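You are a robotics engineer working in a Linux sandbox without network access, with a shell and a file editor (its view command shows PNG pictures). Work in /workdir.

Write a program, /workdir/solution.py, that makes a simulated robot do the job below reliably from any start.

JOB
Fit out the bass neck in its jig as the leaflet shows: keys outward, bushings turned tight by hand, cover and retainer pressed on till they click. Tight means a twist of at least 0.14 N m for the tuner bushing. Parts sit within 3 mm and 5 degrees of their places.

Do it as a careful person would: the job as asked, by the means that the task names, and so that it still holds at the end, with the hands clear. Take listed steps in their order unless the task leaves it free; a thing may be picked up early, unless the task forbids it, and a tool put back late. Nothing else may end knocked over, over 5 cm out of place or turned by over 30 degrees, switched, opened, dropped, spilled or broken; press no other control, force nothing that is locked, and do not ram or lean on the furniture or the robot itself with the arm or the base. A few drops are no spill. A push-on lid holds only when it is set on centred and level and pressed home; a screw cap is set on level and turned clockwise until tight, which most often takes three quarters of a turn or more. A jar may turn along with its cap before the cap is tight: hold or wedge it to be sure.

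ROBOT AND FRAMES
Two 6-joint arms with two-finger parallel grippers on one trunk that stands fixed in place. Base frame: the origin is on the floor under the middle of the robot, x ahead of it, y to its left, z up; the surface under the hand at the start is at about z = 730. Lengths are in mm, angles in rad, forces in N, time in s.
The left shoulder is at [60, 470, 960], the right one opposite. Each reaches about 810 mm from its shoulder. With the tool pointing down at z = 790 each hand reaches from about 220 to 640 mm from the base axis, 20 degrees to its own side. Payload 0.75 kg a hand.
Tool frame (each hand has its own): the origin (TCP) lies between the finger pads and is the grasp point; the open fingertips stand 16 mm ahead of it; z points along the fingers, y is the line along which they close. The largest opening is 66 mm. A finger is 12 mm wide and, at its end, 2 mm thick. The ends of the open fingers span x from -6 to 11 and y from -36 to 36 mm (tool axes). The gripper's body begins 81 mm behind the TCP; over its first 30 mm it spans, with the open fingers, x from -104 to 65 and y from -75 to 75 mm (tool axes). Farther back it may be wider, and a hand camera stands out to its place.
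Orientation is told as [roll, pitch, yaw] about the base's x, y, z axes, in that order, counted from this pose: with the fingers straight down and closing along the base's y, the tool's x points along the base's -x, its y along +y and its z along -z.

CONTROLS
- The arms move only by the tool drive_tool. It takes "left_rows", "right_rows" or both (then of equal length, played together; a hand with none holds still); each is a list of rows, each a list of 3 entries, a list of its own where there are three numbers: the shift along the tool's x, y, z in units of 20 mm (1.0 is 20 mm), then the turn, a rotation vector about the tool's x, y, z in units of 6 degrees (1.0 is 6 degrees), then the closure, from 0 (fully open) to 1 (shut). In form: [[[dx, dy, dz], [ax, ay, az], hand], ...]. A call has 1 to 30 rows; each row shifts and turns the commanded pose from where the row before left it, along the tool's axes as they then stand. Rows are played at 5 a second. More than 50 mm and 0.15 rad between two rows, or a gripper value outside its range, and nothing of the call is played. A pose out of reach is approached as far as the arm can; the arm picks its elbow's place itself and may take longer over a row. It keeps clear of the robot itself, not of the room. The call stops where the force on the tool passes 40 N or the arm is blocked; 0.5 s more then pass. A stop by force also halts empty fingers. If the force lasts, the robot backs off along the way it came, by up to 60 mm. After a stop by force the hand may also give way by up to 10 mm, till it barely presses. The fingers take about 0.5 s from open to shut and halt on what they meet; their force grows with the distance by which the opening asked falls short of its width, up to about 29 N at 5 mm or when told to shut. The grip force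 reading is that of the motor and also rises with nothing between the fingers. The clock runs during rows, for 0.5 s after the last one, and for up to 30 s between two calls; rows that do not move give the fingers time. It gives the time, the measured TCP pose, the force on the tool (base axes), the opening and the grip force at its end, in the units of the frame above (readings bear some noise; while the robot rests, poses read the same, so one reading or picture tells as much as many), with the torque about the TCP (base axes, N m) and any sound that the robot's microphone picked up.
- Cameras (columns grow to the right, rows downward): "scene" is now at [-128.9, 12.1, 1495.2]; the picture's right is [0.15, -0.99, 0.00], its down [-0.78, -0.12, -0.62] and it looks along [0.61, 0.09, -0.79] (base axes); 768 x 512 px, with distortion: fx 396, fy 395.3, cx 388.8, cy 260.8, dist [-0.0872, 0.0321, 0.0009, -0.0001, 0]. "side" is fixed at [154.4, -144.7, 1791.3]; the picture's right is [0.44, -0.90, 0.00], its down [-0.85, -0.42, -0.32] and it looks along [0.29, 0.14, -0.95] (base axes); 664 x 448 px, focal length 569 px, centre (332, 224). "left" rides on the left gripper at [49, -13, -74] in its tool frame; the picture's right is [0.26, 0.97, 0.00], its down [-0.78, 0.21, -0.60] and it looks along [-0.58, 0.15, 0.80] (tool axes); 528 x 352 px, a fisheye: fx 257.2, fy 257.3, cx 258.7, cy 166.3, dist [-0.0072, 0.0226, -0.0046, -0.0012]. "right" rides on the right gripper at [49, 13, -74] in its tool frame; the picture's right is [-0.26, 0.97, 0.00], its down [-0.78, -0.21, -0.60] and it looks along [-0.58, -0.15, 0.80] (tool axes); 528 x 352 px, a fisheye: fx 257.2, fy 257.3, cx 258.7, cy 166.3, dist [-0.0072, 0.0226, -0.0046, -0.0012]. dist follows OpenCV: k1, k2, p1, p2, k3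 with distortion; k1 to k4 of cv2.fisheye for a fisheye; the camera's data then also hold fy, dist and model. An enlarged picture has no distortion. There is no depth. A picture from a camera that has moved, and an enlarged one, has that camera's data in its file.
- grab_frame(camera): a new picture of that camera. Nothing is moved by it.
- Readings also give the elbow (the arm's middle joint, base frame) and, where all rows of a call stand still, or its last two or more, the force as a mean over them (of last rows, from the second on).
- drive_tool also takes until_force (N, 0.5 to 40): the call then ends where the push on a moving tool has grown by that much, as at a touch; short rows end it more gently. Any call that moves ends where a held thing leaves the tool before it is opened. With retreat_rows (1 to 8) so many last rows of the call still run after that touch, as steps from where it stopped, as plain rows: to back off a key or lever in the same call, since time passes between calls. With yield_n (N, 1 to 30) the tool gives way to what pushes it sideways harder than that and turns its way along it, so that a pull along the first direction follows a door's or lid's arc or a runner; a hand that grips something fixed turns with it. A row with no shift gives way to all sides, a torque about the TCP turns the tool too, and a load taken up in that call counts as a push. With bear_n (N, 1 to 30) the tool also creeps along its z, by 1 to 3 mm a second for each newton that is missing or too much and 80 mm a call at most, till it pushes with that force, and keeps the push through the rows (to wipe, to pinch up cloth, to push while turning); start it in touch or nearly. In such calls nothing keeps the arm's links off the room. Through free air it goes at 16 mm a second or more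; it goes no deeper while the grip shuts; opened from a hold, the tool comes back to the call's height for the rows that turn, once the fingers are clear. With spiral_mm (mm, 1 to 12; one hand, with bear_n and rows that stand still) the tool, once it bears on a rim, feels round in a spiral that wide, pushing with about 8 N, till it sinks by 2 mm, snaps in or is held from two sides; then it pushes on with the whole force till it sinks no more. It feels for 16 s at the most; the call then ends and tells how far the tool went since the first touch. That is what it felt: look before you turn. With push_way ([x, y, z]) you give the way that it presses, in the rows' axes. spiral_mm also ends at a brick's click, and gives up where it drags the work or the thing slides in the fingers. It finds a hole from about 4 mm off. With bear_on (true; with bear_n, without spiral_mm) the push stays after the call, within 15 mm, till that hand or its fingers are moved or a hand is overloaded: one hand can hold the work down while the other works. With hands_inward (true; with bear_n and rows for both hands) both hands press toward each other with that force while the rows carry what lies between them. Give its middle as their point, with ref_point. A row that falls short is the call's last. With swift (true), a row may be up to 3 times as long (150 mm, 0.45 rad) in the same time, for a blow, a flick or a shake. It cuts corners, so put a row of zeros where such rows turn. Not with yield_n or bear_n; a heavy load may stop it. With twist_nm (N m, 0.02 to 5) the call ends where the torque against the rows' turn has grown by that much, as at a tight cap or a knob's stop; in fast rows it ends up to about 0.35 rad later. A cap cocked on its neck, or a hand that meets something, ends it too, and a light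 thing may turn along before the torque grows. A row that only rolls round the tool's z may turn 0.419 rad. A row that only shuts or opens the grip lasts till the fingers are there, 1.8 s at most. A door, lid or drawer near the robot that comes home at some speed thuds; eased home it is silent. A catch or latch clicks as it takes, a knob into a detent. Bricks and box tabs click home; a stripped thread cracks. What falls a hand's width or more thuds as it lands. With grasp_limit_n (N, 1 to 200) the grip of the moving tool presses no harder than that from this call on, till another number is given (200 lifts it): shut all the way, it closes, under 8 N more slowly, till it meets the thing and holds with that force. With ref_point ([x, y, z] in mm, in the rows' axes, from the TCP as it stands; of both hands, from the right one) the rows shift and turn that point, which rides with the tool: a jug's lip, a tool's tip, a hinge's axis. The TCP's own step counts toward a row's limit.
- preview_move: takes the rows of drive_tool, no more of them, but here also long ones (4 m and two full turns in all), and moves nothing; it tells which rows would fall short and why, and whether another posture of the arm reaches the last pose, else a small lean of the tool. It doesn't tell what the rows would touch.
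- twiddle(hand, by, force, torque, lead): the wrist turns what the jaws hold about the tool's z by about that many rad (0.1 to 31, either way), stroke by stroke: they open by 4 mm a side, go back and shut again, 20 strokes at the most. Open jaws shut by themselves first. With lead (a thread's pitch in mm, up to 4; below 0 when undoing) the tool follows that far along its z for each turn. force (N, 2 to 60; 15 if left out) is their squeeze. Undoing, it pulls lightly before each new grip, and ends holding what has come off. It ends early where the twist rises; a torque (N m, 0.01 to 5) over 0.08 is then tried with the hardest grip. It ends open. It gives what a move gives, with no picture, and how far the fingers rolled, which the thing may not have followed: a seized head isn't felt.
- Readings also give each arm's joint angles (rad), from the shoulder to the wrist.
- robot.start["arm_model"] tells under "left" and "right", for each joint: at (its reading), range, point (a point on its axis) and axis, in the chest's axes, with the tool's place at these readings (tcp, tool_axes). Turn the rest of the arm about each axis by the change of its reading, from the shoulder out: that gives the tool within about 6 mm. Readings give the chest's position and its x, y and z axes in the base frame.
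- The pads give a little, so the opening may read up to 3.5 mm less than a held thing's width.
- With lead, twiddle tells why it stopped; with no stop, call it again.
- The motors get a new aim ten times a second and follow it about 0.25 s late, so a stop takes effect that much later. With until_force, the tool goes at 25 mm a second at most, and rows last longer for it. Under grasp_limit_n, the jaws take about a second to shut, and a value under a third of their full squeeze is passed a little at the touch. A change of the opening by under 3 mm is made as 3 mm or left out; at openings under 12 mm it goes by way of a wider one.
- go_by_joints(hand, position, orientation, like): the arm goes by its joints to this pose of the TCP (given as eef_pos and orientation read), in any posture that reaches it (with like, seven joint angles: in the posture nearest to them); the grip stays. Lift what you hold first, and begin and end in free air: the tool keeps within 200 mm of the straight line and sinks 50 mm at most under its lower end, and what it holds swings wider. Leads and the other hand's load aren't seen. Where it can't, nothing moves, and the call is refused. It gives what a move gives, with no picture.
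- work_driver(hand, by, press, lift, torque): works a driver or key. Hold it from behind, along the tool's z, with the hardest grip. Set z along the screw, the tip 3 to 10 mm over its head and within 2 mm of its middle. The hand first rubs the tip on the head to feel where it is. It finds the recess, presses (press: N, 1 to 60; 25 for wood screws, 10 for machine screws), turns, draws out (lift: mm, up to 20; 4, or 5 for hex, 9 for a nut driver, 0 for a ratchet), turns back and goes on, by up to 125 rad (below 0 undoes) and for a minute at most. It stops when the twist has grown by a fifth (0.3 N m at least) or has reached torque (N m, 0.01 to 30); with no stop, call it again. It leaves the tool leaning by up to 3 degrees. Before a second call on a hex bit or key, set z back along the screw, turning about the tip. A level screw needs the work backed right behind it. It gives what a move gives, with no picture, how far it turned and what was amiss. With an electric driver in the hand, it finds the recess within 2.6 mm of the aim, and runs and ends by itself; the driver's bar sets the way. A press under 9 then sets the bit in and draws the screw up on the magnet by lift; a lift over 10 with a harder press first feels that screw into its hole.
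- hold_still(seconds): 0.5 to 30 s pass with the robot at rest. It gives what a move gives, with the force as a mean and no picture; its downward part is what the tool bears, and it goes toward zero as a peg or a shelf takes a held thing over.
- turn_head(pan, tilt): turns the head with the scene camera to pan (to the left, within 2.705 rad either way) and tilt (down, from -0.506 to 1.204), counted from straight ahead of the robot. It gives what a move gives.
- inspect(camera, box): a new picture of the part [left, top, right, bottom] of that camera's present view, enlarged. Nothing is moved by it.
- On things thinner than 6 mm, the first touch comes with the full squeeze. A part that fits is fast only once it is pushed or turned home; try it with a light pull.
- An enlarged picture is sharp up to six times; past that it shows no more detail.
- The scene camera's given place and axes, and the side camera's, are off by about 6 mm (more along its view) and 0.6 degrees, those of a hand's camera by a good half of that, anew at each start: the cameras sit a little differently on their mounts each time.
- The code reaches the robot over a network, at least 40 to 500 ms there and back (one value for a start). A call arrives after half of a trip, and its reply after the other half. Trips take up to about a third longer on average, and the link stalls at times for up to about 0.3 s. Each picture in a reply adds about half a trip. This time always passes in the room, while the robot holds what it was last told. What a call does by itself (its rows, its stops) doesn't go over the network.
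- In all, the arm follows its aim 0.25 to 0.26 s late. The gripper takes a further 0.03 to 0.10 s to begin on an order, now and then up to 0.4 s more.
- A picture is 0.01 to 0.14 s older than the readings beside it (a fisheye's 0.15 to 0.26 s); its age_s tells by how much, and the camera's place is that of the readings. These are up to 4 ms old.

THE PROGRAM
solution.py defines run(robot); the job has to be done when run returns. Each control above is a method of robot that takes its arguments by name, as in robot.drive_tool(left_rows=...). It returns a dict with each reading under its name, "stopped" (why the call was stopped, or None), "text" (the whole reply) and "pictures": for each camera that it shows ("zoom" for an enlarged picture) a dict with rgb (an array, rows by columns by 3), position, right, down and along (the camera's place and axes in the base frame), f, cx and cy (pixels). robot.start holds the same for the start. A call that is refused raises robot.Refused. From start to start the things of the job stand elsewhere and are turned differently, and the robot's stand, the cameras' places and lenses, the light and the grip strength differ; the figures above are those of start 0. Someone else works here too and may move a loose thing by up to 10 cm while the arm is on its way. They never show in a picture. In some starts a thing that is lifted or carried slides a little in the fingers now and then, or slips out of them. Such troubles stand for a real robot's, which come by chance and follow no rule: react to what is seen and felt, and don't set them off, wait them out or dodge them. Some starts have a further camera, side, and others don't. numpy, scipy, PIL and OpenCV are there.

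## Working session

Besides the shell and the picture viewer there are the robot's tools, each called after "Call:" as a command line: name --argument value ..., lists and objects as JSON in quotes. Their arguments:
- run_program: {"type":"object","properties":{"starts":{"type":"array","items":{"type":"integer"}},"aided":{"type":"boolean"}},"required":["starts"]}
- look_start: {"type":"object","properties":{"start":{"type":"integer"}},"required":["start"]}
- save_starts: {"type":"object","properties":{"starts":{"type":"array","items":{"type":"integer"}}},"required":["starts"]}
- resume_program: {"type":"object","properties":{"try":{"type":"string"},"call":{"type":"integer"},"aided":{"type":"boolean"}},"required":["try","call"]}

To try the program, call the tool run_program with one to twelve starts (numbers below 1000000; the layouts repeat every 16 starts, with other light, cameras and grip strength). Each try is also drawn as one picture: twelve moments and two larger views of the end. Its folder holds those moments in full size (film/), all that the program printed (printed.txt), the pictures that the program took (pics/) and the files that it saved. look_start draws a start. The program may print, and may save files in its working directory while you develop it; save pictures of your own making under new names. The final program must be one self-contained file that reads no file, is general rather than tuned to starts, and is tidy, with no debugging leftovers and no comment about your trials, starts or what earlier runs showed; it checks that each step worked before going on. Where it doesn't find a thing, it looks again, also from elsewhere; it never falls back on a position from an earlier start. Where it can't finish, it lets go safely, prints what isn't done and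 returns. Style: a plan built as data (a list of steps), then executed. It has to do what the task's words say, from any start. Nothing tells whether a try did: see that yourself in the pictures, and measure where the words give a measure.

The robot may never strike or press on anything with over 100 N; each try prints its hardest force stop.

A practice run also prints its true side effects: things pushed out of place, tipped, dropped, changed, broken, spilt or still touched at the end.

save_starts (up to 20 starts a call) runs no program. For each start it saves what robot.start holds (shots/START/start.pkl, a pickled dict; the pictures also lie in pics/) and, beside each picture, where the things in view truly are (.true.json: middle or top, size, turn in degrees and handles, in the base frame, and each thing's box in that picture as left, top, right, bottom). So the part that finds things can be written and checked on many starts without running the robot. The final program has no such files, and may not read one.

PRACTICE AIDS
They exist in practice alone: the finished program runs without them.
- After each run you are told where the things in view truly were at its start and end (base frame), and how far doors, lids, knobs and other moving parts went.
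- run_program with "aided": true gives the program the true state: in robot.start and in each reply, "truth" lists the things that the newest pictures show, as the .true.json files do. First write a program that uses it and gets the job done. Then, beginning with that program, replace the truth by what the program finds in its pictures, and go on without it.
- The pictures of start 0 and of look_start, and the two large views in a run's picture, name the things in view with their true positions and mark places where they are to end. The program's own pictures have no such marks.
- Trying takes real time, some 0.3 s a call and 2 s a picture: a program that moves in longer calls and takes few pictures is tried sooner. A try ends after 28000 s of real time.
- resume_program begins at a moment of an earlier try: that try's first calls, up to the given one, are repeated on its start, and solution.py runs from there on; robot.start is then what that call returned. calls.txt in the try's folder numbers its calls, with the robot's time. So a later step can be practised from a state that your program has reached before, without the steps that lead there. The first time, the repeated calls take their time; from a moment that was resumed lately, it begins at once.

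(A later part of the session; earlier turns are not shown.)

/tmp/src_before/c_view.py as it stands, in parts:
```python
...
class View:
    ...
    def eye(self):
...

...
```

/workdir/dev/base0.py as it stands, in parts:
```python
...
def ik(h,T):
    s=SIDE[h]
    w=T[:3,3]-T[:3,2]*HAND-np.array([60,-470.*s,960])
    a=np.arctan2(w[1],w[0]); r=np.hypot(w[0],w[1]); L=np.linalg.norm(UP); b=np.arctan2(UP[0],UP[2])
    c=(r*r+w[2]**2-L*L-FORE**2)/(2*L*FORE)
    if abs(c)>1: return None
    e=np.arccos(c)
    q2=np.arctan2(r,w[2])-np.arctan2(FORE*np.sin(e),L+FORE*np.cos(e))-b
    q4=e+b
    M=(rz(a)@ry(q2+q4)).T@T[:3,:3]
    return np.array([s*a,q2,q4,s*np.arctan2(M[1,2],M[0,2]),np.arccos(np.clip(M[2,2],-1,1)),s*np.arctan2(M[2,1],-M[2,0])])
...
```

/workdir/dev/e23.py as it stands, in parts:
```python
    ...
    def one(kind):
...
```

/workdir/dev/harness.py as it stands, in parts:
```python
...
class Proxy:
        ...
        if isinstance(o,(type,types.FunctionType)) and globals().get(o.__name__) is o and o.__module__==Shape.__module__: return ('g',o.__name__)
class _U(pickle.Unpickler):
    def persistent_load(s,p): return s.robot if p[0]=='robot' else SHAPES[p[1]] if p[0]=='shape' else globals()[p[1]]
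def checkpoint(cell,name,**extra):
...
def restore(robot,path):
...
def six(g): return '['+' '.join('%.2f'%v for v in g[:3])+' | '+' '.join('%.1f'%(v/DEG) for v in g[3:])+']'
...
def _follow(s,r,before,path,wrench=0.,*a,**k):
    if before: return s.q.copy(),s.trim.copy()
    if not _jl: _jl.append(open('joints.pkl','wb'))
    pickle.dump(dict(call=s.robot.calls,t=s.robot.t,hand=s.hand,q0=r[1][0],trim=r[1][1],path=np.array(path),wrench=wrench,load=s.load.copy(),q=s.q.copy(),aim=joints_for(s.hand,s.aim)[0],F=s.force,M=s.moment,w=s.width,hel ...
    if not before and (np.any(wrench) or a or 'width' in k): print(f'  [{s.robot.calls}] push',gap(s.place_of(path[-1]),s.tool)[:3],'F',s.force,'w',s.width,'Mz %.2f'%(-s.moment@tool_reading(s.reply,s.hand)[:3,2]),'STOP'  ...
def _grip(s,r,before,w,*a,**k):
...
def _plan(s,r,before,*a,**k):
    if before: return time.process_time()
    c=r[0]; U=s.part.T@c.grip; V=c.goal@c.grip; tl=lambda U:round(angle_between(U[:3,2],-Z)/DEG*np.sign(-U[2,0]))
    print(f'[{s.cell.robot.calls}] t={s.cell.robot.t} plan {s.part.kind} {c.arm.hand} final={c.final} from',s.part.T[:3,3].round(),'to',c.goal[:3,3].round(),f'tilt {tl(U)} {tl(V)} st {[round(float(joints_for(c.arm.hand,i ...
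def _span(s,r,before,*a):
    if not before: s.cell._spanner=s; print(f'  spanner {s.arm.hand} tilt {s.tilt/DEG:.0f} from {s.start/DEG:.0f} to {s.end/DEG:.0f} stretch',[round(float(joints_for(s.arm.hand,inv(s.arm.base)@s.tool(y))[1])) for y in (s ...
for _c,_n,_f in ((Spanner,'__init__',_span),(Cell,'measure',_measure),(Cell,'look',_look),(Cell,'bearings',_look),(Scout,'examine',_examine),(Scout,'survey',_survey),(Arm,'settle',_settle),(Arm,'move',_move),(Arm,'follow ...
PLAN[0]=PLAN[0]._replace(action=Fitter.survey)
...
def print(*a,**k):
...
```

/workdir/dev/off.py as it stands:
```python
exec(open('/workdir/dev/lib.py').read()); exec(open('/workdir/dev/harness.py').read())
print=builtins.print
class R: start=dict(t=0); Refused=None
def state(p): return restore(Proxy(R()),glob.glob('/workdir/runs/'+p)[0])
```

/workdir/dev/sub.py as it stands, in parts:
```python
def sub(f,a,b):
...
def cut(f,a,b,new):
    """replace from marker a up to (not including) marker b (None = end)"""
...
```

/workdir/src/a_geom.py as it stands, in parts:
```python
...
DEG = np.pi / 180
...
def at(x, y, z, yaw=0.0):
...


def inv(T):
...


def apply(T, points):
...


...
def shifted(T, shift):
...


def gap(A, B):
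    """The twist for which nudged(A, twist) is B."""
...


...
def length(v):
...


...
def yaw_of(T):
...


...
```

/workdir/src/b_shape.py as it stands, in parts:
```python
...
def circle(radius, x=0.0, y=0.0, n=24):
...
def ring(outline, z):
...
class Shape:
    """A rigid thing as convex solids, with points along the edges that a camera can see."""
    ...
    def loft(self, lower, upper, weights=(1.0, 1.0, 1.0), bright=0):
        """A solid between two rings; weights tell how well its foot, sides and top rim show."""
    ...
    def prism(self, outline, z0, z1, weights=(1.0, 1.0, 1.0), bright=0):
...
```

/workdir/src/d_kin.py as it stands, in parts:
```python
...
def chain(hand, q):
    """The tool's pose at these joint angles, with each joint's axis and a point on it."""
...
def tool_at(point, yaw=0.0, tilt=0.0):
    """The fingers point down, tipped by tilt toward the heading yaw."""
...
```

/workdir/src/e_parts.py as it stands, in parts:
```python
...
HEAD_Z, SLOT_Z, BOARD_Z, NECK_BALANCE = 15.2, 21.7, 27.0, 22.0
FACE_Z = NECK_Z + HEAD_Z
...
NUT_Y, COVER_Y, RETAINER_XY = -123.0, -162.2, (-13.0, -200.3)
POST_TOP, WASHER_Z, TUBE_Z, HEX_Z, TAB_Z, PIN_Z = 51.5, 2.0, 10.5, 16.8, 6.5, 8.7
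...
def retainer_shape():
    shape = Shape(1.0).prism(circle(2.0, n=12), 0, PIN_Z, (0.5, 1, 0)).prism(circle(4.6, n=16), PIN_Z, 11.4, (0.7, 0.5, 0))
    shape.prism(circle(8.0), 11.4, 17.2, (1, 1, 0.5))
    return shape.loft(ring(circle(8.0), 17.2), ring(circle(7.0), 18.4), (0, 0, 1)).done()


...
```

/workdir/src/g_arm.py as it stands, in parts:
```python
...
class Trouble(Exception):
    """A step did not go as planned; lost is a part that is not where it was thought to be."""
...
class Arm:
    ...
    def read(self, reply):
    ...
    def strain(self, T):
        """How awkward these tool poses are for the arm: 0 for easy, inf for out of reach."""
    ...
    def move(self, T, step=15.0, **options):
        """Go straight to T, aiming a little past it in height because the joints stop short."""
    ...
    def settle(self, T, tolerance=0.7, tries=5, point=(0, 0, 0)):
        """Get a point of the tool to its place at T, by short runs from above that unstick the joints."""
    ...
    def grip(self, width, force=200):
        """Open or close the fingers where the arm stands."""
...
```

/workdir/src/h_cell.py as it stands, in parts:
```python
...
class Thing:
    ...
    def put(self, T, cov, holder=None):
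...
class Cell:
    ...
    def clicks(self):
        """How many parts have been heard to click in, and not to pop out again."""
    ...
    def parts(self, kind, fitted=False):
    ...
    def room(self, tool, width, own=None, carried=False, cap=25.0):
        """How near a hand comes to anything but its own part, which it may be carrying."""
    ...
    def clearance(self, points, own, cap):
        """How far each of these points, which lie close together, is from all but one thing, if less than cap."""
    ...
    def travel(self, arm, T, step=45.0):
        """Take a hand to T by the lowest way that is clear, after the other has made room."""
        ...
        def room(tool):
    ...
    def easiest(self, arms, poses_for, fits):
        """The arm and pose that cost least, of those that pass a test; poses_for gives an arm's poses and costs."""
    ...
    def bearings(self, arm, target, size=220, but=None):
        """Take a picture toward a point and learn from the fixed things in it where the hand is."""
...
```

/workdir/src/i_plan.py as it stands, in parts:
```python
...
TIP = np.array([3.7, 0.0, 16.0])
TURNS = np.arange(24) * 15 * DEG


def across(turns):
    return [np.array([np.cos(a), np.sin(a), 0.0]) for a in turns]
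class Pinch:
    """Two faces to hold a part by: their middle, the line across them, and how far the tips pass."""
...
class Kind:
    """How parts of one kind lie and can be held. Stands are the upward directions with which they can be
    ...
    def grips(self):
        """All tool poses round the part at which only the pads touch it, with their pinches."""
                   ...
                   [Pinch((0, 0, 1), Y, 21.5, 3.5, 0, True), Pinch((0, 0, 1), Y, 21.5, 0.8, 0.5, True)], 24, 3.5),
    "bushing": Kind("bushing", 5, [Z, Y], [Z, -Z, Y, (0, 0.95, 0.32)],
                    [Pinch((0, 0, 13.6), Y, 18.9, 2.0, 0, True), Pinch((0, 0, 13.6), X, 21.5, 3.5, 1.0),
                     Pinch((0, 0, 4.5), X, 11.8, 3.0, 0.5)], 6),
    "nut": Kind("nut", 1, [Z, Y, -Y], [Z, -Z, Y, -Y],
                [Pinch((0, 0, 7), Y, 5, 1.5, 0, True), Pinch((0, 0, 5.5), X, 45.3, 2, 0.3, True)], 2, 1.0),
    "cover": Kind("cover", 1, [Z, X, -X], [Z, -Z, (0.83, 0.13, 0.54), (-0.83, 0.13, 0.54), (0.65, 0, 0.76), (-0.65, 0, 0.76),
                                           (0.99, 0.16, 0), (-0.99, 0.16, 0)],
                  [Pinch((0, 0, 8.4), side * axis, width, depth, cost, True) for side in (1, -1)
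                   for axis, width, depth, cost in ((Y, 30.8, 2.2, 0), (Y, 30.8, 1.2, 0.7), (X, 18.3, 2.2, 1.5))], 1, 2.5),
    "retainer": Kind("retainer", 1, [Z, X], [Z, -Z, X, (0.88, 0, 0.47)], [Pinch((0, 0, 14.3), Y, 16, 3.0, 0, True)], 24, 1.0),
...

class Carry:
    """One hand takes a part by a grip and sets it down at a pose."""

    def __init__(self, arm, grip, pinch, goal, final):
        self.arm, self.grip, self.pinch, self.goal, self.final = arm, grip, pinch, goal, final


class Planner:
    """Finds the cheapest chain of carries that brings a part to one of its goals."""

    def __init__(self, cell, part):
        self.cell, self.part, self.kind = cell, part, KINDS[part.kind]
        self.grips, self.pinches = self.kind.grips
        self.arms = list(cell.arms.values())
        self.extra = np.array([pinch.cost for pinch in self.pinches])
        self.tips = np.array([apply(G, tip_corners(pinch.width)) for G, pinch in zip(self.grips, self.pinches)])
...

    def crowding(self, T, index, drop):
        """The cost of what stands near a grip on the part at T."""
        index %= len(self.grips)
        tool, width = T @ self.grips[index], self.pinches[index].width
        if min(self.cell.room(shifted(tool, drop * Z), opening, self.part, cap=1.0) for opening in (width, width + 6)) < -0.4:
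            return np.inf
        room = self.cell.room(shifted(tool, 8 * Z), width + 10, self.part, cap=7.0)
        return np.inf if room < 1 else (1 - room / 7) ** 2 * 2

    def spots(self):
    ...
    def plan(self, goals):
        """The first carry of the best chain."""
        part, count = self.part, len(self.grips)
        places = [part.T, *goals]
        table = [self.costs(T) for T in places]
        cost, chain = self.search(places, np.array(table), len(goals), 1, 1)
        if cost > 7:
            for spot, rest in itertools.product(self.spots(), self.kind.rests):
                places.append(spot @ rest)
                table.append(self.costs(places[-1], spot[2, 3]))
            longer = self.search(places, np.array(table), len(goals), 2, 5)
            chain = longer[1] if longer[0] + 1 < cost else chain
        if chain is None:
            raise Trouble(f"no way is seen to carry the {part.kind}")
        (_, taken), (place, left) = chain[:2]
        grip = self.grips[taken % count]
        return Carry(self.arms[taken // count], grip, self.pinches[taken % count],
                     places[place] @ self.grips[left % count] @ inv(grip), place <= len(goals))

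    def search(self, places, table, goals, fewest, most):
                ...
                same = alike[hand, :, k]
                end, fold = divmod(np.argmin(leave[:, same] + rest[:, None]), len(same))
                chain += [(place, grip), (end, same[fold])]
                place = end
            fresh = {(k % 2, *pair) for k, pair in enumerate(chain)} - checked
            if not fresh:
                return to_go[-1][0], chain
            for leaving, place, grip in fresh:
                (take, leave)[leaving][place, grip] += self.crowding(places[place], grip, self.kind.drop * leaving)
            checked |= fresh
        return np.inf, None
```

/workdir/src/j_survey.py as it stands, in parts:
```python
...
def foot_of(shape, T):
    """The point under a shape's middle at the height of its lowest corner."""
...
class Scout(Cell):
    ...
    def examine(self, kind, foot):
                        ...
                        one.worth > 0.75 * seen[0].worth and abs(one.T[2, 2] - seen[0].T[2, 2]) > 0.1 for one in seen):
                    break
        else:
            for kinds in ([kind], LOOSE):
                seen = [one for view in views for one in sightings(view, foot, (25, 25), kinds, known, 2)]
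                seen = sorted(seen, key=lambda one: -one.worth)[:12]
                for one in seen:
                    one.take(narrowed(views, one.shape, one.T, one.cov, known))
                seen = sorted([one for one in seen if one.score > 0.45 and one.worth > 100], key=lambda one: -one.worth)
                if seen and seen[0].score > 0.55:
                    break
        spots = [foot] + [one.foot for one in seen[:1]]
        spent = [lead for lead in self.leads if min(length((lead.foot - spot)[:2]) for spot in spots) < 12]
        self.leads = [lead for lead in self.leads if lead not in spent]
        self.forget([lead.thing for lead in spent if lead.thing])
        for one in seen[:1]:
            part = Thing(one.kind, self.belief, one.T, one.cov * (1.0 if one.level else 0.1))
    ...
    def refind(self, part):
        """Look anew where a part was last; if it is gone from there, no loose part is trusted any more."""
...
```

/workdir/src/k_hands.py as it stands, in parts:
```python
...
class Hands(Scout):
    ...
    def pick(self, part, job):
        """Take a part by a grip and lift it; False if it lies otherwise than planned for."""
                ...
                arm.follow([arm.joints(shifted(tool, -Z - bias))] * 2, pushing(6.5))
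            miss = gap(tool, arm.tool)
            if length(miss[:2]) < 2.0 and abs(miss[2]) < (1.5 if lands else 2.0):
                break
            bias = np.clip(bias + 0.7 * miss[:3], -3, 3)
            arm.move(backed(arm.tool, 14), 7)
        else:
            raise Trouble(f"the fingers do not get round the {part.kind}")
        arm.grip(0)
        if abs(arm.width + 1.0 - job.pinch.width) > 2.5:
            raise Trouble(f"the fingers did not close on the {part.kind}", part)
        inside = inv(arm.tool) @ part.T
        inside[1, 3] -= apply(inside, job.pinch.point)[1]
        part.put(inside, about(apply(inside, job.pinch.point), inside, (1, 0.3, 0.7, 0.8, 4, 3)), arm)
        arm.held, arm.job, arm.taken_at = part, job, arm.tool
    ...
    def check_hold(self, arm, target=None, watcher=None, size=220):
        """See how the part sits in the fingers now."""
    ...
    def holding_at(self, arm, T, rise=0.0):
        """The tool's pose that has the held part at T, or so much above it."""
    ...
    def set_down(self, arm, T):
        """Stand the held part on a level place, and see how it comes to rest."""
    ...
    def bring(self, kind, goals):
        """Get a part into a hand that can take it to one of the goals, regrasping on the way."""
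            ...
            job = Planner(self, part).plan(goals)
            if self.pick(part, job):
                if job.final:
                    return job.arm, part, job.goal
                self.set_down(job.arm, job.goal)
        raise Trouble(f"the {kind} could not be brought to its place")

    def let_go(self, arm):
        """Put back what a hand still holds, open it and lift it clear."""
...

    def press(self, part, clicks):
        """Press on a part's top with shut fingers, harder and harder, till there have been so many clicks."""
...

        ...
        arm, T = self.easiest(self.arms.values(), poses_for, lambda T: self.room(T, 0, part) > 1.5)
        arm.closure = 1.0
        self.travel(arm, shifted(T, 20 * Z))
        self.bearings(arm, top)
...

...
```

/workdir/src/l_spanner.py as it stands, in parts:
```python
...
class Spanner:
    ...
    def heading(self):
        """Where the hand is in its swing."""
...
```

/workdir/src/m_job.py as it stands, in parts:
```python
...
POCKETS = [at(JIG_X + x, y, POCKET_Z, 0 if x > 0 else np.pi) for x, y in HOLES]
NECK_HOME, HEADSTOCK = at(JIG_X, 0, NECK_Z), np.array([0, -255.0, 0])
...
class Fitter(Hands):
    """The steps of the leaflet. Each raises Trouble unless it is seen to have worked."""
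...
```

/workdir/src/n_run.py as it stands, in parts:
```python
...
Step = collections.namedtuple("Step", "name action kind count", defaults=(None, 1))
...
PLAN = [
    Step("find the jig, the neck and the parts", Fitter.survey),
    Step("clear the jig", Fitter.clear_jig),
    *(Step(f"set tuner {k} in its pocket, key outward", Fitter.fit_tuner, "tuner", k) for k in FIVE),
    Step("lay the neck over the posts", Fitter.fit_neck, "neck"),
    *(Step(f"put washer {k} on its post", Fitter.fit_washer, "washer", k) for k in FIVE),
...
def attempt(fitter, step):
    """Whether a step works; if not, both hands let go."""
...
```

View /tmp/a.png

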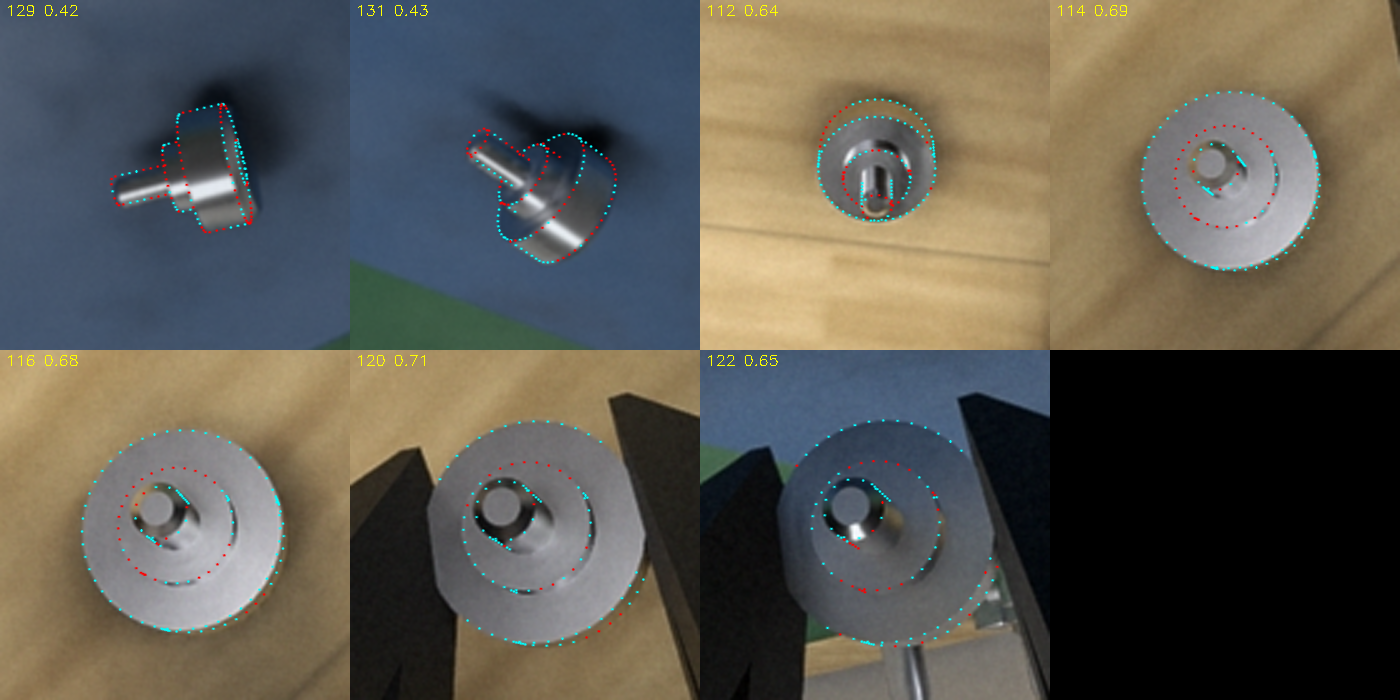

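```bash
cd /workdir; cat dev/sub.py; cat > /tmp/e.py <<'E'
exec(open('/workdir/dev/sub.py').read())
sub('e_parts','''    shape = Shape(1.0).prism(circle(2.0, n=12), 0, PIN_Z, (0.5, 1, 0)).prism(circle(4.6, n=16), PIN_Z, 11.4, (0.7, 0.5, 0))
    shape.prism(circle(8.0), 11.4, 17.2, (1, 1, 0.5))
''','''    shape = Shape(1.0).loft(ring(circle(1.2, n=12), 0.2), ring(circle(2.0, n=12), 1.0), (0.5, 0.5, 0))
    shape.prism(circle(2.0, n=12), 1.0, PIN_Z, (0, 1, 0)).prism(circle(4.6, n=16), PIN_Z, 11.4, (0.4, 0.5, 0))
    shape.prism(circle(8.0), 11.4, 17.2, (1, 1, 0.5))
''')
sub('e_parts','ring(circle(7.0), 18.4), (0, 0, 1))','ring(circle(7.0), 18.4), (0, 0, 0.6))')
sub('i_plan','Kind("bushing", 5, [Z, Y], ','Kind("bushing", 5, [Z, Y, X], ')
sub('i_plan','Pinch((0, 0, 4.5), X, 11.8, 3.0, 0.5)','Pinch((0, 0, 2), X, 11.8, 8.0, 1.5)')
sub('i_plan','Kind("cover", 1, [Z, X, -X], [Z, -Z, (0.83, 0.13, 0.54), (-0.83, 0.13, 0.54), (0.65, 0, 0.76), (-0.65, 0, 0.76),\n                                           (0.99, 0.16, 0), (-0.99, 0.16, 0)],',
 'Kind("cover", 1, [Z, (0.95, 0, 0.3), (-0.95, 0, 0.3)],\n                  [Z, -Z, (0.83, 0.13, 0.54), (-0.83, 0.13, 0.54), (0.65, 0, 0.76), (-0.65, 0, 0.76), (0.99, 0.16, 0), (-0.99, 0.16, 0)],')
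sub('i_plan','((Y, 30.8, 2.2, 0), (Y, 30.8, 1.2, 0.7), (X, 18.3, 2.2, 1.5))','((Y, 30.8, 3.6, 0), (Y, 30.8, 1.6, 0.8), (X, 18.3, 4.5, POOR))')
sub('i_plan','TURNS = np.arange(24) * 15 * DEG\n','TURNS = np.arange(24) * 15 * DEG\n# The cost of a grip that is better avoided by moving the part first.\nPOOR = 3.0\n')
cut('i_plan','class Carry:','class Planner:','''# One hand takes a part by a grip and sets it down at a pose, which may be its final one.
Carry = collections.namedtuple("Carry", "arm grip pinch goal final poor")


''')
sub('i_plan','''        return np.inf if room < 1 else (1 - room / 7) ** 2 * 2
''','''        cramped = self.cell.room(shifted(tool, (drop + 1.5) * Z), width + 11, self.part, cap=1.0) < 0
        return np.inf if room < 1 else (1 - room / 7) ** 2 * 2 + POOR * cramped
''')
sub('i_plan','"""The first carry of the best chain."""','"""The first carry of the best chain, if there is one."""')
sub('i_plan','''            raise Trouble(f"no way is seen to carry the {part.kind}")
''','''            return None
''')
sub('i_plan','''        grip = self.grips[taken % count]
        return Carry(self.arms[taken // count], grip, self.pinches[taken % count],
                     places[place] @ self.grips[left % count] @ inv(grip), place <= len(goals))''','''        grip, pinch = self.grips[taken % count], self.pinches[taken % count]
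        return Carry(self.arms[taken // count], grip, pinch, places[place] @ self.grips[left % count] @ inv(grip),
                     place <= len(goals), pinch.cost + self.crowding(part.T, taken, 0.0) >= POOR)''')
sub('j_survey','one.score > 0.45 and one.worth > 100','one.score > 0.4 and one.worth > 90')
sub('k_hands','''            if self.pick(part, job):
                if job.final:
                    return job.arm, part, job.goal
                self.set_down(job.arm, job.goal)
''','''            if (job is None or job.poor) and self.shove(part):
                continue
            if job is None:
                raise Trouble(f"no way is seen to carry the {kind}", part)
            if self.pick(part, job):
                if job.final:
                    return job.arm, part, job.goal
                self.set_down(job.arm, job.goal)
''')
cut('k_hands','    def press(self','        arm.closure = 1.0\n','''    def fingertip(self, point, part, stroke=0.0):
        """An arm and a pose with the tip of its shut fingers at a point, from which they can make a stroke."""
        def poses_for(arm):
            grid = np.array(list(itertools.product(range(-90, 91, 30), range(0, 46, 5))))
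            poses = [tool_at(point, arm.heading(point) + a * DEG, b * DEG) @ at(-TIP[0] - 4.6 * (b > 0), 0, -TIP[2]) for a, b in grid]
            costs = ((grid / (90, 15)) ** 2).sum(1) + arm.strain(np.array([shifted(T, stroke) for T in poses]))
            return np.array(poses), costs

        return self.easiest(self.arms.values(), poses_for,
                            lambda T: min(self.room(shifted(T, share * stroke + Z), 0, part) for share in (0, 0.5, 1)) > 1.2)

    def shove(self, part):
        """Push a part that is hemmed in a little way into the open, lengthwise if it can be; False if there is no such way."""
        corners, foot, radius = apply(part.T, part.shape.corners), foot_of(part.shape, part.T), part.shape.radius
        probes = np.vstack([ring(circle(radius + more), 5.0) for more in (5, 15)]) + foot

        def gain(way):
            free = min(self.clearance(corners + far * way + 2.5 * Z, part, 1.0).min() for far in (4, 10, 16, 22)) > 0
            borne = self.clearance(ring(circle(radius), -4.0) + foot + 22 * way, part, 1.0).max() < 0
            return free * borne * np.mean(self.clearance(probes + 22 * way, part, 4.0) - self.clearance(probes, part, 4.0))

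        for way in sorted(across(TURNS), key=lambda way: -gain(way) * np.ptp(corners @ way))[:6]:
            for height in np.arange(foot[2] + 2, corners[:, 2].max() - 2.5) if gain(way) > 0.3 else ():
                upper = corners[corners[:, 2] > height + 1]
                start = np.r_[upper.mean(0)[:2], height] - (radius + 9) * way
                stroke = (((upper - start) @ way).min() + 20) * way
                if self.clearance(np.vstack([ring(circle(7), 0.0) + start + share * stroke for share in (0, 0.5, 1)]), part, 2.0).min() > 0.7:
                    arm, T = self.fingertip(start, part, stroke)
                    arm.closure = 1.0
                    self.travel(arm, shifted(T, 15 * Z))
                    self.bearings(arm, start)
                    arm.settle(T, 0.8, 3)
                    arm.move(shifted(T, stroke), 3)
                    arm.move(shifted(T, stroke - 5 * way + 30 * Z), 8)
                    self.refind(part)
                    return True
        return False

    def press(self, part, clicks):
        """Press on a part's top with shut fingers, harder and harder, till there have been so many clicks."""
        top = apply(part.T, part.shape.corners[:, 2].max() * Z)
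        arm, T = self.fingertip(top, part)
''')
E
python /tmp/e.py
python - <<'E'
import re
p='/workdir/dev/harness.py'; s=open(p).read()
s=s.replace("    c=r[0]; U=","    if r[0] is None: print('plan: none'); return\n    c=r[0]; U=").replace("d={c.pinch.depth} cpu","d={c.pinch.depth} poor={c.poor} cpu")
s=s.replace("if not before and (np.any(wrench) or a or 'width' in k)","if not before and (np.any(wrench) or a or 'width' in k or sys._getframe(2).f_code.co_name=='pick')")
s=s.replace("for _c,_n,_f in (","def _shove(s,r,before,part):\n    if not before: print(f'[{s.robot.calls}] shove',r[0])\nfor _c,_n,_f in ((Hands,'shove',_shove),")
s=s.replace("class _U(pickle.Unpickler):","class _U(pickle.Unpickler):\n    def find_class(s,m,n): return globals()[n] if n=='Carry' else super().find_class(m,n)")
open(p,'w').write(s)
E
cat dev/p16.py; cat dev/fake.py
```

```text
def sub(f,a,b):
    f='/workdir/'+f; s=open(f).read(); assert s.count(a)==1,(f,a,s.count(a)); open(f,'w').write(s.replace(a,b))
def cut(f,a,b,new):
    """replace from marker a up to (not including) marker b (None = end)"""
    f='/workdir/'+f; s=open(f).read(); assert s.count(a)==1,(f,a,s.count(a)); i=s.index(a); j=len(s) if b is None else s.index(b,i+1); open(f,'w').write(s[:i]+new+s[j:])
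# offline planning of all parts from the surveyed layouts
exec(open('/workdir/dev/off.py').read())
print_=print; print=lambda *a,**k: None if str(a[0]).startswith(('[',' ')) else print_(*a,**k)
for L in map(int,sys.argv[1:]):
    f,_=restore(Proxy(R()),f'/workdir/dev/state_L{L}.pkl'); out=[]; t0=time.time()
    def go(kind,goals,part=None):
        parts=f.parts(kind)
        if not parts: out.append('MISSING'+kind); return
        part=part or parts[0]; s=kind[0]
        for _ in range(6):
            try: j=Planner(f,part).plan(goals)
            except Trouble: s+=f'!FAIL{part.T[:3,3].round()}{part.T[2,2]:.1f}'; break
            s+=j.arm.hand[0].upper()+str(round(max(angle_between((T@j.grip)[:3,2],-Z) for T in (part.T,j.goal))/DEG))+':%d'%(max(joints_for(j.arm.hand,inv(j.arm.base)@T@j.grip)[1] for T in (part.T,j.goal))/10); part.put(j.goal,np.eye(6)*.01)
            if j.final: break
        else: s+='!LOOP'
        if '!' in s: part.put(goals[0],np.eye(6)*.01)
        part.fitted=True; out.append(s); return j if '!' not in s else None
    for part in [t for t in f.things if t.kind in list(LOOSE)[1:] and covered(apply(t.T,t.shape.corners))]:
        spots=[T for T in f.roomy(SIDINGS,part) if not covered(ring(circle(30,*T[:2,3]),0))]; out.append(f'CLEAR{part.T[:2,3].round()}{len(spots)}')
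        go(part.kind,[T@r for T in spots[:4] for r in KINDS[part.kind].rests[:12]],part); part.fitted=False; out.append(f'{part.T[:2,3].round()}')
    if os.environ.get('C'): print(L,*out); continue
    for k in range(5): go('tuner',f.vacant('tuner',POCKETS))
    for g in f.vacant('tuner',POCKETS): t=Thing('tuner',f.belief,g,np.eye(6)); t.fitted=True; f.things.append(t)
    go('neck',[NECK_HOME])
    for k in range(5): go('washer',f.posts('washer',FACE_Z,[0]))
    for k in range(5):
        j=go('bushing',f.posts('bushing',FACE_Z+WASHER_Z-TUBE_Z,TURNS[:4]))
        if j:
            try: sp=Spanner(f,j.arm,j.goal); out[-1]+=f'/{sp.tilt/DEG:.0f}x{(sp.start-sp.end)/DEG:.0f}:%d'%(joints_for(j.arm.hand,inv(j.arm.base)@sp.tool(sp.end))[1]/10)
            except Trouble: out[-1]+='/FAIL'
    go('nut',[f.neck.T@at(0,NUT_Y,SLOT_Z,a) for a in (0,np.pi)]); go('cover',[f.neck.T@at(0,COVER_Y,HEAD_Z-TAB_Z)]); go('retainer',[f.neck.T@at(*RETAINER_XY,HEAD_Z-PIN_Z)])
    print(L,*out,f'{time.time()-t0:.0f}s',flush=True)
exec(open('/workdir/dev/off.py').read())
class Fake:
    """replays the k-th scene picture of a run and the tiles after it"""
    def __init__(s,run,k=-1):
        d=glob.glob(f'/workdir/runs/{run}')[0]; fs=sorted(glob.glob(d+'/pics/*.png'),key=lambda f:int(os.path.basename(f).split('_')[0]))
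        i=[j for j,f in enumerate(fs) if 'scene' in f][k]; s.fs=[fs[i]]+[f for f in fs[i+1:] if 'zoom' in f][:24]
        s.start=pickle.load(open('/workdir/shots/10/start.pkl','rb')); s.Refused=None
    def turn_head(s,**k): return {'text':''}
    def grab_frame(s,camera): s.k=0; return {'text':'','pictures':{'scene':loadpic(s.fs[0])}}
    def inspect(s,**k): s.k+=1; return {'text':'','pictures':{'zoom':loadpic(s.fs[s.k])}}Traceback (most recent call last):
  File "/tmp/e.py", line 2, in <module>
    sub('e_parts','''    shape = Shape(1.0).prism(circle(2.0, n=12), 0, PIN_Z, (0.5, 1, 0)).prism(circle(4.6, n=16), PIN_Z, 11.4, (0.7, 0.5, 0))
    ~~~^^^^^^^^^^^^^^^^^^^^^^^^^^^^^^^^^^^^^^^^^^^^^^^^^^^^^^^^^^^^^^^^^^^^^^^^^^^^^^^^^^^^^^^^^^^^^^^^^^^^^^^^^^^^^^^^^^^^^^^^^^^^^^^^^^^^^^^^^
        shape.prism(circle(8.0), 11.4, 17.2, (1, 1, 0.5))
        ^^^^^^^^^^^^^^^^^^^^^^^^^^^^^^^^^^^^^^^^^^^^^^^^^
    ...<2 lines>...
        shape.prism(circle(8.0), 11.4, 17.2, (1, 1, 0.5))
        ^^^^^^^^^^^^^^^^^^^^^^^^^^^^^^^^^^^^^^^^^^^^^^^^^
    ''')
    ^^^^
  File "<string>", line 2, in sub
FileNotFoundError: [Errno 2] No such file or directory: '/workdir/e_parts'
```

```bash
cd /workdir; cat > dev/sub.py <<'E'
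def _p(f): return '/workdir/'+(f if '.' in f else f'src/{f}.py')
def sub(f,a,b):
    f=_p(f); s=open(f).read(); assert s.count(a)==1,(f,a,s.count(a)); open(f,'w').write(s.replace(a,b))
def cut(f,a,b,new):
    """replace from marker a up to (not including) marker b (None = end)"""
    f=_p(f); s=open(f).read(); assert s.count(a)==1,(f,a,s.count(a)); i=s.index(a); j=len(s) if b is None else s.index(b,i+1); open(f,'w').write(s[:i]+new+s[j:])
E
python /tmp/e.py; cat > /tmp/e2.py <<'E'
exec(open('/workdir/dev/sub.py').read())
cut('i_plan','# One hand takes a part','class Planner:','''class Carry:
    """One hand takes a part by a grip and sets it down at a pose, which may be its final one."""

    def __init__(self, arm, grip, pinch, goal, final, poor):
        self.arm, self.grip, self.pinch, self.goal, self.final, self.poor = arm, grip, pinch, goal, final, poor


''')
sub('dev/harness.py',"\n    def find_class(s,m,n): return globals()[n] if n=='Carry' else super().find_class(m,n)","")
sub('dev/p16.py',"""            try: j=Planner(f,part).plan(goals)
            except Trouble: s+=""","""            j=Planner(f,part).plan(goals)
            if j is None: s+=""")
sub('dev/p16.py',"part.put(j.goal,np.eye(6)*.01)\n","s+='~'*int(j.poor); part.put(j.goal,np.eye(6)*.01)\n")
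E
python /tmp/e2.py; (python dev/p16.py 0 1 2 3 4 5 6 7 > /tmp/p1 2>&1 &  python dev/p16.py 8 9 10 11 12 13 14 15 > /tmp/p2 2>&1; wait); cat /tmp/p1 /tmp/p2
```

```text
0 tL25:53R25:51 tL55:57R25:51 tL25:53R25:53 tL30:53R20:53 tL35:55R25:52 nL25:55 wR40:56 wL11:52R25:52 wL16:50R25:52 wL11:52R25:52 wL10:52R25:53 bR10:50/0x180:53 bR20:50/20x120:53 bR15:52/20x120:52 bR26:53/25x120:55 bR20:55/30x60:52 nR35:56 cR35:53 rR20:52 17s
1 tL30:55R5:47 tL20:52R10:47 tL40:55R10:46 tL20:52R10:49 tL20:52R5:49 nL20:54 wR15:51 wR25:53 wR35:54 wL6:49R10:51 wL6:49R10:51 bR0:44/0x180:44 bR0:40/0x180:40 bR1:43/0x180:43 bR0:46/0x180:46 bR15:45/0x180:49 nR10:49 cR15:52~ rR5:46 16s
2 CLEAR[ 222. -340.]11 bR6:45 [ 186. -385.] tL30:55R5:46 tL25:53R5:48 tL20:53R10:46 tL20:52R5:49 tL25:53R10:49 nL20:54 wR20:54 wR15:50 wR30:55 wL6:50R10:50 wR45:56 bR5:41/0x180:39 bR1:43/0x180:43 bR0:42/0x180:42 bR5:44/0x180:45 bR1:48/0x180:48 nR5:50 cR15:52~ rR5:46 17s
3 CLEAR[ 241. -319.]9 bR16:52 [ 208. -405.] tL35:54 tL40:56 tL30:56 tL15:51R15:50 tL10:50R20:52 nL5:47 wL31:55 wL35:54 wL40:56 wL40:57 wL0:51R10:50 bR5:48/0x180:49 bR5:50/0x180:51 bR10:50/0x180:52 bR10:52/0x180:55 bR15:53/25x120:54 nR35:56 cR10:45R20:55 rR15:51 11s
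4 tL30:53R30:54 tL55:57R40:55 tL45:58R35:54 tL30:54R30:54 tL30:53R35:55 nL40:57 wL26:52R25:52 wL26:52R25:52 wL21:54R25:53 wL16:53R30:54 wL16:53R35:55 bR20:52/25x120:54 bR25:53/25x60:54 bR20:55/30x60:52 bR31:54/35x60:54 bR36:55/40x60:56 nR45:58 cR40:57 rR30:54 14s
5 tL30:53R15:48 tL20:51R15:52 tL20:51R20:50 tL25:52R10:52 tL25:52R15:51 nL20:54 wR25:54 wR35:56 wL15:51R10:50 wL10:50R15:52 wL11:50R20:50 bR5:45/0x180:46 bR6:48/0x180:49 bR5:49/0x180:50 bR10:50/0x180:52 bR16:51/15x120:53 nR15:54 cR5:55 rR5:51 14s
6 CLEAR[ 237. -288.]10 nR25:53 [ 120. -365.] tL30:55R25:52 tL40:57 tL20:52R20:51 tL15:52R20:51 tL20:52R25:53 nL10:52 wL41:57 wL45:56 wL10:52R15:50 wL6:50R20:52 wL5:50R20:52 bR10:49/0x180:52 bR10:52/15x120:53 bR10:53/15x120:53 bR16:54/20x120:54 bR25:53/25x60:54 nR35:56 cR30:55 rR20:52 12s
7 tL45:58R15:50 tL25:53R20:53 tL35:55R25:51 tL25:52R25:54 tL25:54R25:54 nL30:56 wR35:54 wL16:50R20:53 wR45:56 wL10:52R25:51 wL15:50R25:51 bR5:49/0x180:51 bR15:49/0x180:53 bR10:51/0x180:54 bR25:50/20x120:53 bR20:54/25x120:56 nR30:54 cR10:57 rR15:51 12s
8 tL30:54 tL30:54 tL40:55 tL10:49R25:53 tL45:57 nL5:48 wL30:54 wL30:54 wL40:55 wL40:55 wL10:49R20:50 bR10:52/0x180:54 bR21:52/20x120:54 bR20:51/25x120:54 bR21:54/25x60:53 bR30:54/35x60:54 nR14:49L20:53 cR40:57 rR25:53 16s
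9 tL50:57R10:50 tL45:57R15:50 tL25:53R15:48 tL35:55R15:48 tL30:53R5:51 nL30:55 wR30:54 wR40:56 wR20:53 wL11:50R15:52 wL11:50R15:52 bR0:45/0x180:45 bR5:46/0x180:47 bR10:46/0x180:49 bR10:48/0x180:51 bR20:47/0x180:53 nR17:52 cR10:50 rR5:49 18s
10 CLEAR[  72. -259.]12 nR1:42 [  98. -365.] tL30:54R10:50 tL15:50R10:51 tL45:56 tL20:50R15:48 tL15:51R15:52 nL5:51 wR31:54 wR41:56 wL46:57 wL10:50R10:48 wL10:50R10:48 bR0:45/0x180:45 bR5:47/0x180:48 bR5:50/0x180:48 bR5:50/0x180:51 bR5:53/0x180:54 nR15:54 cR2:55 rR5:50 14s
11 tL35:54 tL15:51R15:50 tL20:51R15:50 tL35:55 tL15:51R10:51 nL5:47 wL35:54 wL36:54 wL40:57 wL45:56 wL0:52R10:49 bR0:48/0x180:48 bR10:48/0x180:50 bR5:50/0x180:51 bR10:51/0x180:54 bR21:51/20x120:54 nR30:56 cR22:55 rR10:52 12s
12 CLEAR[ 233. -342.]9 bR25:55 [  98. -365.] tL35:55R25:54 tL45:56R25:53 tL50:57R30:54 tL35:54R30:55 tL40:55R30:54 nL40:58 wR50:57 wR40:55 wL16:53R25:53 wL21:51R25:53 wL15:53R30:52 bR10:52/0x180:54 bR15:53/20x120:53 bR15:54/25x120:54 bR20:54/25x60:52 bR25:54/30x60:54 nR35:56 cR0:43R30:54 rR20:53 14s
13 tL45:55 tL40:55 tL25:52R20:51 tL15:51R20:52 tL20:50R25:53 nL5:51 wL40:55 wL40:55 wL11:50R15:51 wL10:50R20:50 wL0:50R25:51 bR10:50/0x180:52 bR15:51/15x120:53 bR15:52/20x120:53 bR20:51/25x120:54 bR25:53/30x60:53 nR40:56 cR40:54~ rR20:52 13s
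14 tL40:55 tL40:57 tL15:51R25:53 tL30:56 tL25:54R25:54 nL5:50 wL35:54 wL35:54 wL40:57 wL40:57 wL0:51R25:51 bR10:54/20x120:53 bR25:52/25x120:54 bR20:53/25x60:52 bR25:53/30x60:53 bR35:53/35x60:55 nR2:50~L25:53 cR0:50L30:55 rR25:54 10s
15 tL25:53 tL25:53 tL35:54 tL35:54 tL40:56 nL0:45 wL25:53 wL26:53 wL30:55 wL35:54 wL40:56 bR5:50/0x180:51 bR10:51/0x180:54 bR15:52/15x120:53 bR15:52/20x120:54 bR25:53/25x60:54 nR35:56 cR40:55 rR20:52 8s
```

```bash
cd /workdir; cat > /tmp/e2.py <<'E'
exec(open('/workdir/dev/sub.py').read())
sub('i_plan','''    def crowding(self, T, index, drop):
        """The cost of what stands near a grip on the part at T."""
        index %= len(self.grips)
        tool, width = T @ self.grips[index], self.pinches[index].width
''','''    def crowding(self, T, index, leaving):
        """The cost of what stands near a grip that takes or leaves the part at T."""
        index %= len(self.grips)
        tool, width, drop = T @ self.grips[index], self.pinches[index].width, self.kind.drop * leaving
''')
sub('i_plan','cramped = self.cell.room(shifted(tool, (drop + 1.5) * Z), width + 11, self.part, cap=1.0) < 0','cramped = not leaving and self.cell.room(shifted(tool, 1.5 * Z), width + 11, self.part, cap=1.0) < 0')
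sub('i_plan','self.crowding(part.T, taken, 0.0)','self.crowding(part.T, taken, False)')
sub('i_plan','self.crowding(places[place], grip, self.kind.drop * leaving)','self.crowding(places[place], grip, leaving)')
E
python /tmp/e2.py; cat > /tmp/c.py <<'E'
exec(open('/workdir/dev/off.py').read())
for L in range(16):
    f,_=restore(Proxy(R()),f'/workdir/dev/state_L{L}.pkl'); f.neck.put(NECK_HOME,np.eye(6)*.01)
    for p in f.parts('cover'):
        print(L,p.T[:3,3].round(),p.T[2,:3],round(yaw_of(p.T)/DEG),end=' '); Planner(f,p).plan([NECK_HOME@at(0,COVER_Y,HEAD_Z-TAB_Z)])
E
python /tmp/c.py
```

```text
0 [  -9. -499.    0.] [0. 0. 1.] 0 [26] t=0 plan cover right final=True from [  -9. -499.    0.] to [ 146. -162.   36.] tilt -35 -35 st [212, 537] w=30.8 d=1.6 poor=False cpu 0.1
1 [ -47. -462.    0.] [0.01 0.   1.  ] -83 [26] t=0 plan cover right final=True from [ -47. -462.    0.] to [ 146. -162.   36.] tilt -15 -15 st [250, 529] w=18.3 d=4.5 poor=True cpu 2.0
2 [ -41. -425.    0.] [0.01 0.   1.  ] -82 [26] t=0 plan cover right final=True from [ -41. -425.    0.] to [ 146. -162.   36.] tilt -15 -15 st [252, 521] w=18.3 d=4.5 poor=True cpu 1.4
3 [ -44. -471.    0.] [ 0.   -0.01  1.  ] 44 [26] t=0 plan cover right final=False from [ -44. -471.    0.] to [  -0. -300.    0.] tilt -10 -10 st [282, 379] w=30.8 d=3.6 poor=False cpu 1.3
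4 [  -1. -430.    0.] [ 0.   -0.01  1.  ] 53 [26] t=0 plan cover right final=True from [  -1. -430.    0.] to [ 146. -162.   36.] tilt -45 -45 st [303, 561] w=30.8 d=1.6 poor=False cpu 1.1
5 [ -29. -493.   -3.] [-0.03 -0.03  1.  ] 55 [26] t=0 plan cover right final=True from [ -29. -493.   -3.] to [ 146. -162.   36.] tilt 4 5 st [250, 550] w=30.8 d=1.6 poor=False cpu 0.2
6 [ -56. -426.   -1.] [-0.07 -0.03  1.  ] 127 [26] t=0 plan cover right final=True from [ -56. -426.   -1.] to [ 146. -162.   36.] tilt -26 -30 st [306, 556] w=30.8 d=1.6 poor=False cpu 0.2
7 [  16. -496.    0.] [0. 0. 1.] 0 [26] t=0 plan cover right final=True from [  16. -496.    0.] to [ 146. -162.   36.] tilt 10 10 st [320, 574] w=30.8 d=1.6 poor=False cpu 0.0
8 [ -30. -466.   -0.] [-0.01 -0.02  1.  ] 90 [26] t=0 plan cover right final=True from [ -30. -466.   -0.] to [ 146. -162.   36.] tilt -44 -45 st [251, 571] w=30.8 d=1.6 poor=False cpu 2.1
9 [  -8. -482.    1.] [-0.09 -0.1   0.99] -171 [26] t=0 plan cover right final=True from [  -8. -482.    1.] to [ 146. -162.   36.] tilt -8 -10 st [307, 507] w=30.8 d=1.6 poor=False cpu 0.3
10 [ -15. -450.    0.] [ 0.03 -0.02  1.  ] 0 [26] t=0 plan cover right final=True from [ -15. -450.    0.] to [ 146. -162.   36.] tilt 2 0 st [247, 556] w=30.8 d=1.6 poor=False cpu 0.2
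11 [  -3. -420.    0.] [0.03 0.01 1.  ] -62 [26] t=0 plan cover right final=True from [  -3. -420.    0.] to [ 146. -162.   36.] tilt 22 20 st [322, 551] w=30.8 d=1.6 poor=False cpu 0.2
12 [   8. -500.    0.] [0. 0. 1.] 0 [26] t=0 plan cover right final=False from [   8. -500.    0.] to [  -0. -300.    0.] tilt 0 0 st [388, 435] w=30.8 d=3.6 poor=False cpu 1.1
13 [  -3. -505.  -10.] [0. 0. 1.] 38 [26] t=0 plan cover right final=True from [  -3. -505.  -10.] to [ 146. -162.   36.] tilt -40 -40 st [184, 544] w=30.8 d=1.6 poor=True cpu 1.8
14 [  16. -501.    0.] [0. 0. 1.] 0 [26] t=0 plan cover right final=False from [  16. -501.    0.] to [   0. -260.    0.] tilt 0 0 st [355, 501] w=30.8 d=3.6 poor=False cpu 1.1
15 [ -52. -499.   -6.] [-0.42 -0.19  0.89] -151 [26] t=0 plan cover right final=True from [ -52. -499.   -6.] to [ 146. -162.   36.] tilt -18 -40 st [293, 560] w=30.8 d=1.6 poor=False cpu 0.1
```

```bash
cd /workdir; cat > /tmp/e2.py <<'E'
exec(open('/workdir/dev/sub.py').read())
sub('i_plan','((Y, 30.8, 3.6, 0), (Y, 30.8, 1.6, 0.8), (X, 18.3, 4.5, POOR))','((Y, 30.8, 2.7, 0), (Y, 30.8, 1.4, 0.9), (X, 18.3, 4.5, POOR))')
sub('i_plan','''        table = [self.costs(T) for T in places]
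''','''        table = [self.costs(T) for T in places]
        for costs in table[1:]:
            costs[1] += 10 * np.tile(self.extra >= POOR, 2)
''')
sub('k_hands','        arm.grip(0)\n','        arm.grip(0, 10 if job.pinch.cost >= POOR else 200)\n')
E
python /tmp/e2.py; python /tmp/c.py | cut -c1-200 | sed 's/\[26\] t=0 plan cover//'; cat > dev/e24.py <<'E'
def run(robot):
    import traceback
    rb=Proxy(robot); f=Fitter(rb); attempt(f,PLAN[0]); checkpoint(f,'0')
    goals={'bushing':[at(*P[:2,3],FACE_Z+WASHER_Z-TUBE_Z,t) for P in POCKETS for t in TURNS[:4]],
           'cover':[NECK_HOME@at(0,COVER_Y,HEAD_Z-TAB_Z)],'retainer':[NECK_HOME@at(*RETAINER_XY,HEAD_Z-PIN_Z)]}
    n=f.kit_place[:2,3]; kinds=['cover']
    if length(n-(344,195))<20 and any(l.kind=='bushing' and l.foot[1]<-510 and abs(l.foot[0]-70)<15 for l in f.leads):
        kinds=['bushing','cover']
        for l in f.leads:
            if l.kind=='bushing' and l.foot[1]<-510: l.worth*=10
    if length(n-(294,145))<20: kinds=['retainer']
    def one(f,kind):
        arm,part,goal=f.bring(kind,goals[kind])
        f.travel(arm,f.holding_at(arm,goal,25)); f.check_hold(arm)
        print('== final grip',kind,'call',rb.calls,'in hand off',six(gap(inv(arm.job.grip),f.belief[part])))
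        if kind!=kinds[-1]: f.let_go(arm)
    for kind in kinds:
        for k in range(4):
            print(f'#### {kind} call {rb.calls} t {rb.t}')
            try:
                if attempt(f,Step(kind,lambda f:one(f,kind))): break
            except Exception: print('!! '+traceback.format_exc()[-600:]); break
        checkpoint(f,f'{kind}{rb.calls}')
    print('== done',rb.calls,rb.t)
E
dev/mk dev/e24.py
```

```text
0 [  -9. -499.    0.] [0. 0. 1.] 0  right final=True from [  -9. -499.    0.] to [ 146. -162.   36.] tilt -35 -35 st [212, 537] w=30.8 d=2.7 poor=False cpu 0.0
1 [ -47. -462.    0.] [0.01 0.   1.  ] -83  right final=False from [ -47. -462.    0.] to [  66. -180.    0.] tilt -10 -10 st [232, 447] w=18.3 d=4.5 poor=True cpu 1.0
2 [ -41. -425.    0.] [0.01 0.   1.  ] -82  right final=False from [ -41. -425.    0.] to [  66. -180.    0.] tilt -10 -10 st [234, 439] w=18.3 d=4.5 poor=True cpu 1.0
3 [ -44. -471.    0.] [ 0.   -0.01  1.  ] 44  right final=False from [ -44. -471.    0.] to [  -0. -300.    0.] tilt -10 -10 st [282, 379] w=30.8 d=2.7 poor=False cpu 0.8
4 [  -1. -430.    0.] [ 0.   -0.01  1.  ] 53  right final=True from [  -1. -430.    0.] to [ 146. -162.   36.] tilt -45 -45 st [303, 561] w=30.8 d=2.7 poor=False cpu 0.0
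5 [ -29. -493.   -3.] [-0.03 -0.03  1.  ] 55  right final=True from [ -29. -493.   -3.] to [ 146. -162.   36.] tilt 4 5 st [250, 550] w=30.8 d=2.7 poor=False cpu 0.1
6 [ -56. -426.   -1.] [-0.07 -0.03  1.  ] 127  right final=True from [ -56. -426.   -1.] to [ 146. -162.   36.] tilt -26 -30 st [306, 556] w=30.8 d=2.7 poor=False cpu 0.1
7 [  16. -496.    0.] [0. 0. 1.] 0  right final=True from [  16. -496.    0.] to [ 146. -162.   36.] tilt 10 10 st [320, 574] w=30.8 d=2.7 poor=False cpu 0.0
8 [ -30. -466.   -0.] [-0.01 -0.02  1.  ] 90  right final=True from [ -30. -466.   -0.] to [ 146. -162.   36.] tilt -44 -45 st [251, 571] w=30.8 d=2.7 poor=False cpu 0.9
9 [  -8. -482.    1.] [-0.09 -0.1   0.99] -171  right final=True from [  -8. -482.    1.] to [ 146. -162.   36.] tilt -8 -10 st [308, 507] w=30.8 d=2.7 poor=False cpu 0.1
10 [ -15. -450.    0.] [ 0.03 -0.02  1.  ] 0  right final=True from [ -15. -450.    0.] to [ 146. -162.   36.] tilt 2 0 st [247, 556] w=30.8 d=2.7 poor=False cpu 0.1
11 [  -3. -420.    0.] [0.03 0.01 1.  ] -62  right final=True from [  -3. -420.    0.] to [ 146. -162.   36.] tilt 27 25 st [331, 541] w=30.8 d=2.7 poor=False cpu 0.1
12 [   8. -500.    0.] [0. 0. 1.] 0  right final=False from [   8. -500.    0.] to [  -0. -300.    0.] tilt 0 0 st [388, 435] w=30.8 d=2.7 poor=False cpu 0.8
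13 [  -3. -505.  -10.] [0. 0. 1.] 38  right final=True from [  -3. -505.  -10.] to [ 146. -162.   36.] tilt -35 -35 st [194, 552] w=30.8 d=1.4 poor=True cpu 1.4
14 [  16. -501.    0.] [0. 0. 1.] 0  right final=False from [  16. -501.    0.] to [   0. -260.    0.] tilt 0 0 st [355, 501] w=30.8 d=2.7 poor=False cpu 0.8
15 [ -52. -499.   -6.] [-0.42 -0.19  0.89] -151  right final=True from [ -52. -499.   -6.] to [ 146. -162.   36.] tilt -18 -40 st [293, 560] w=30.8 d=2.7 poor=False cpu 0.0
```

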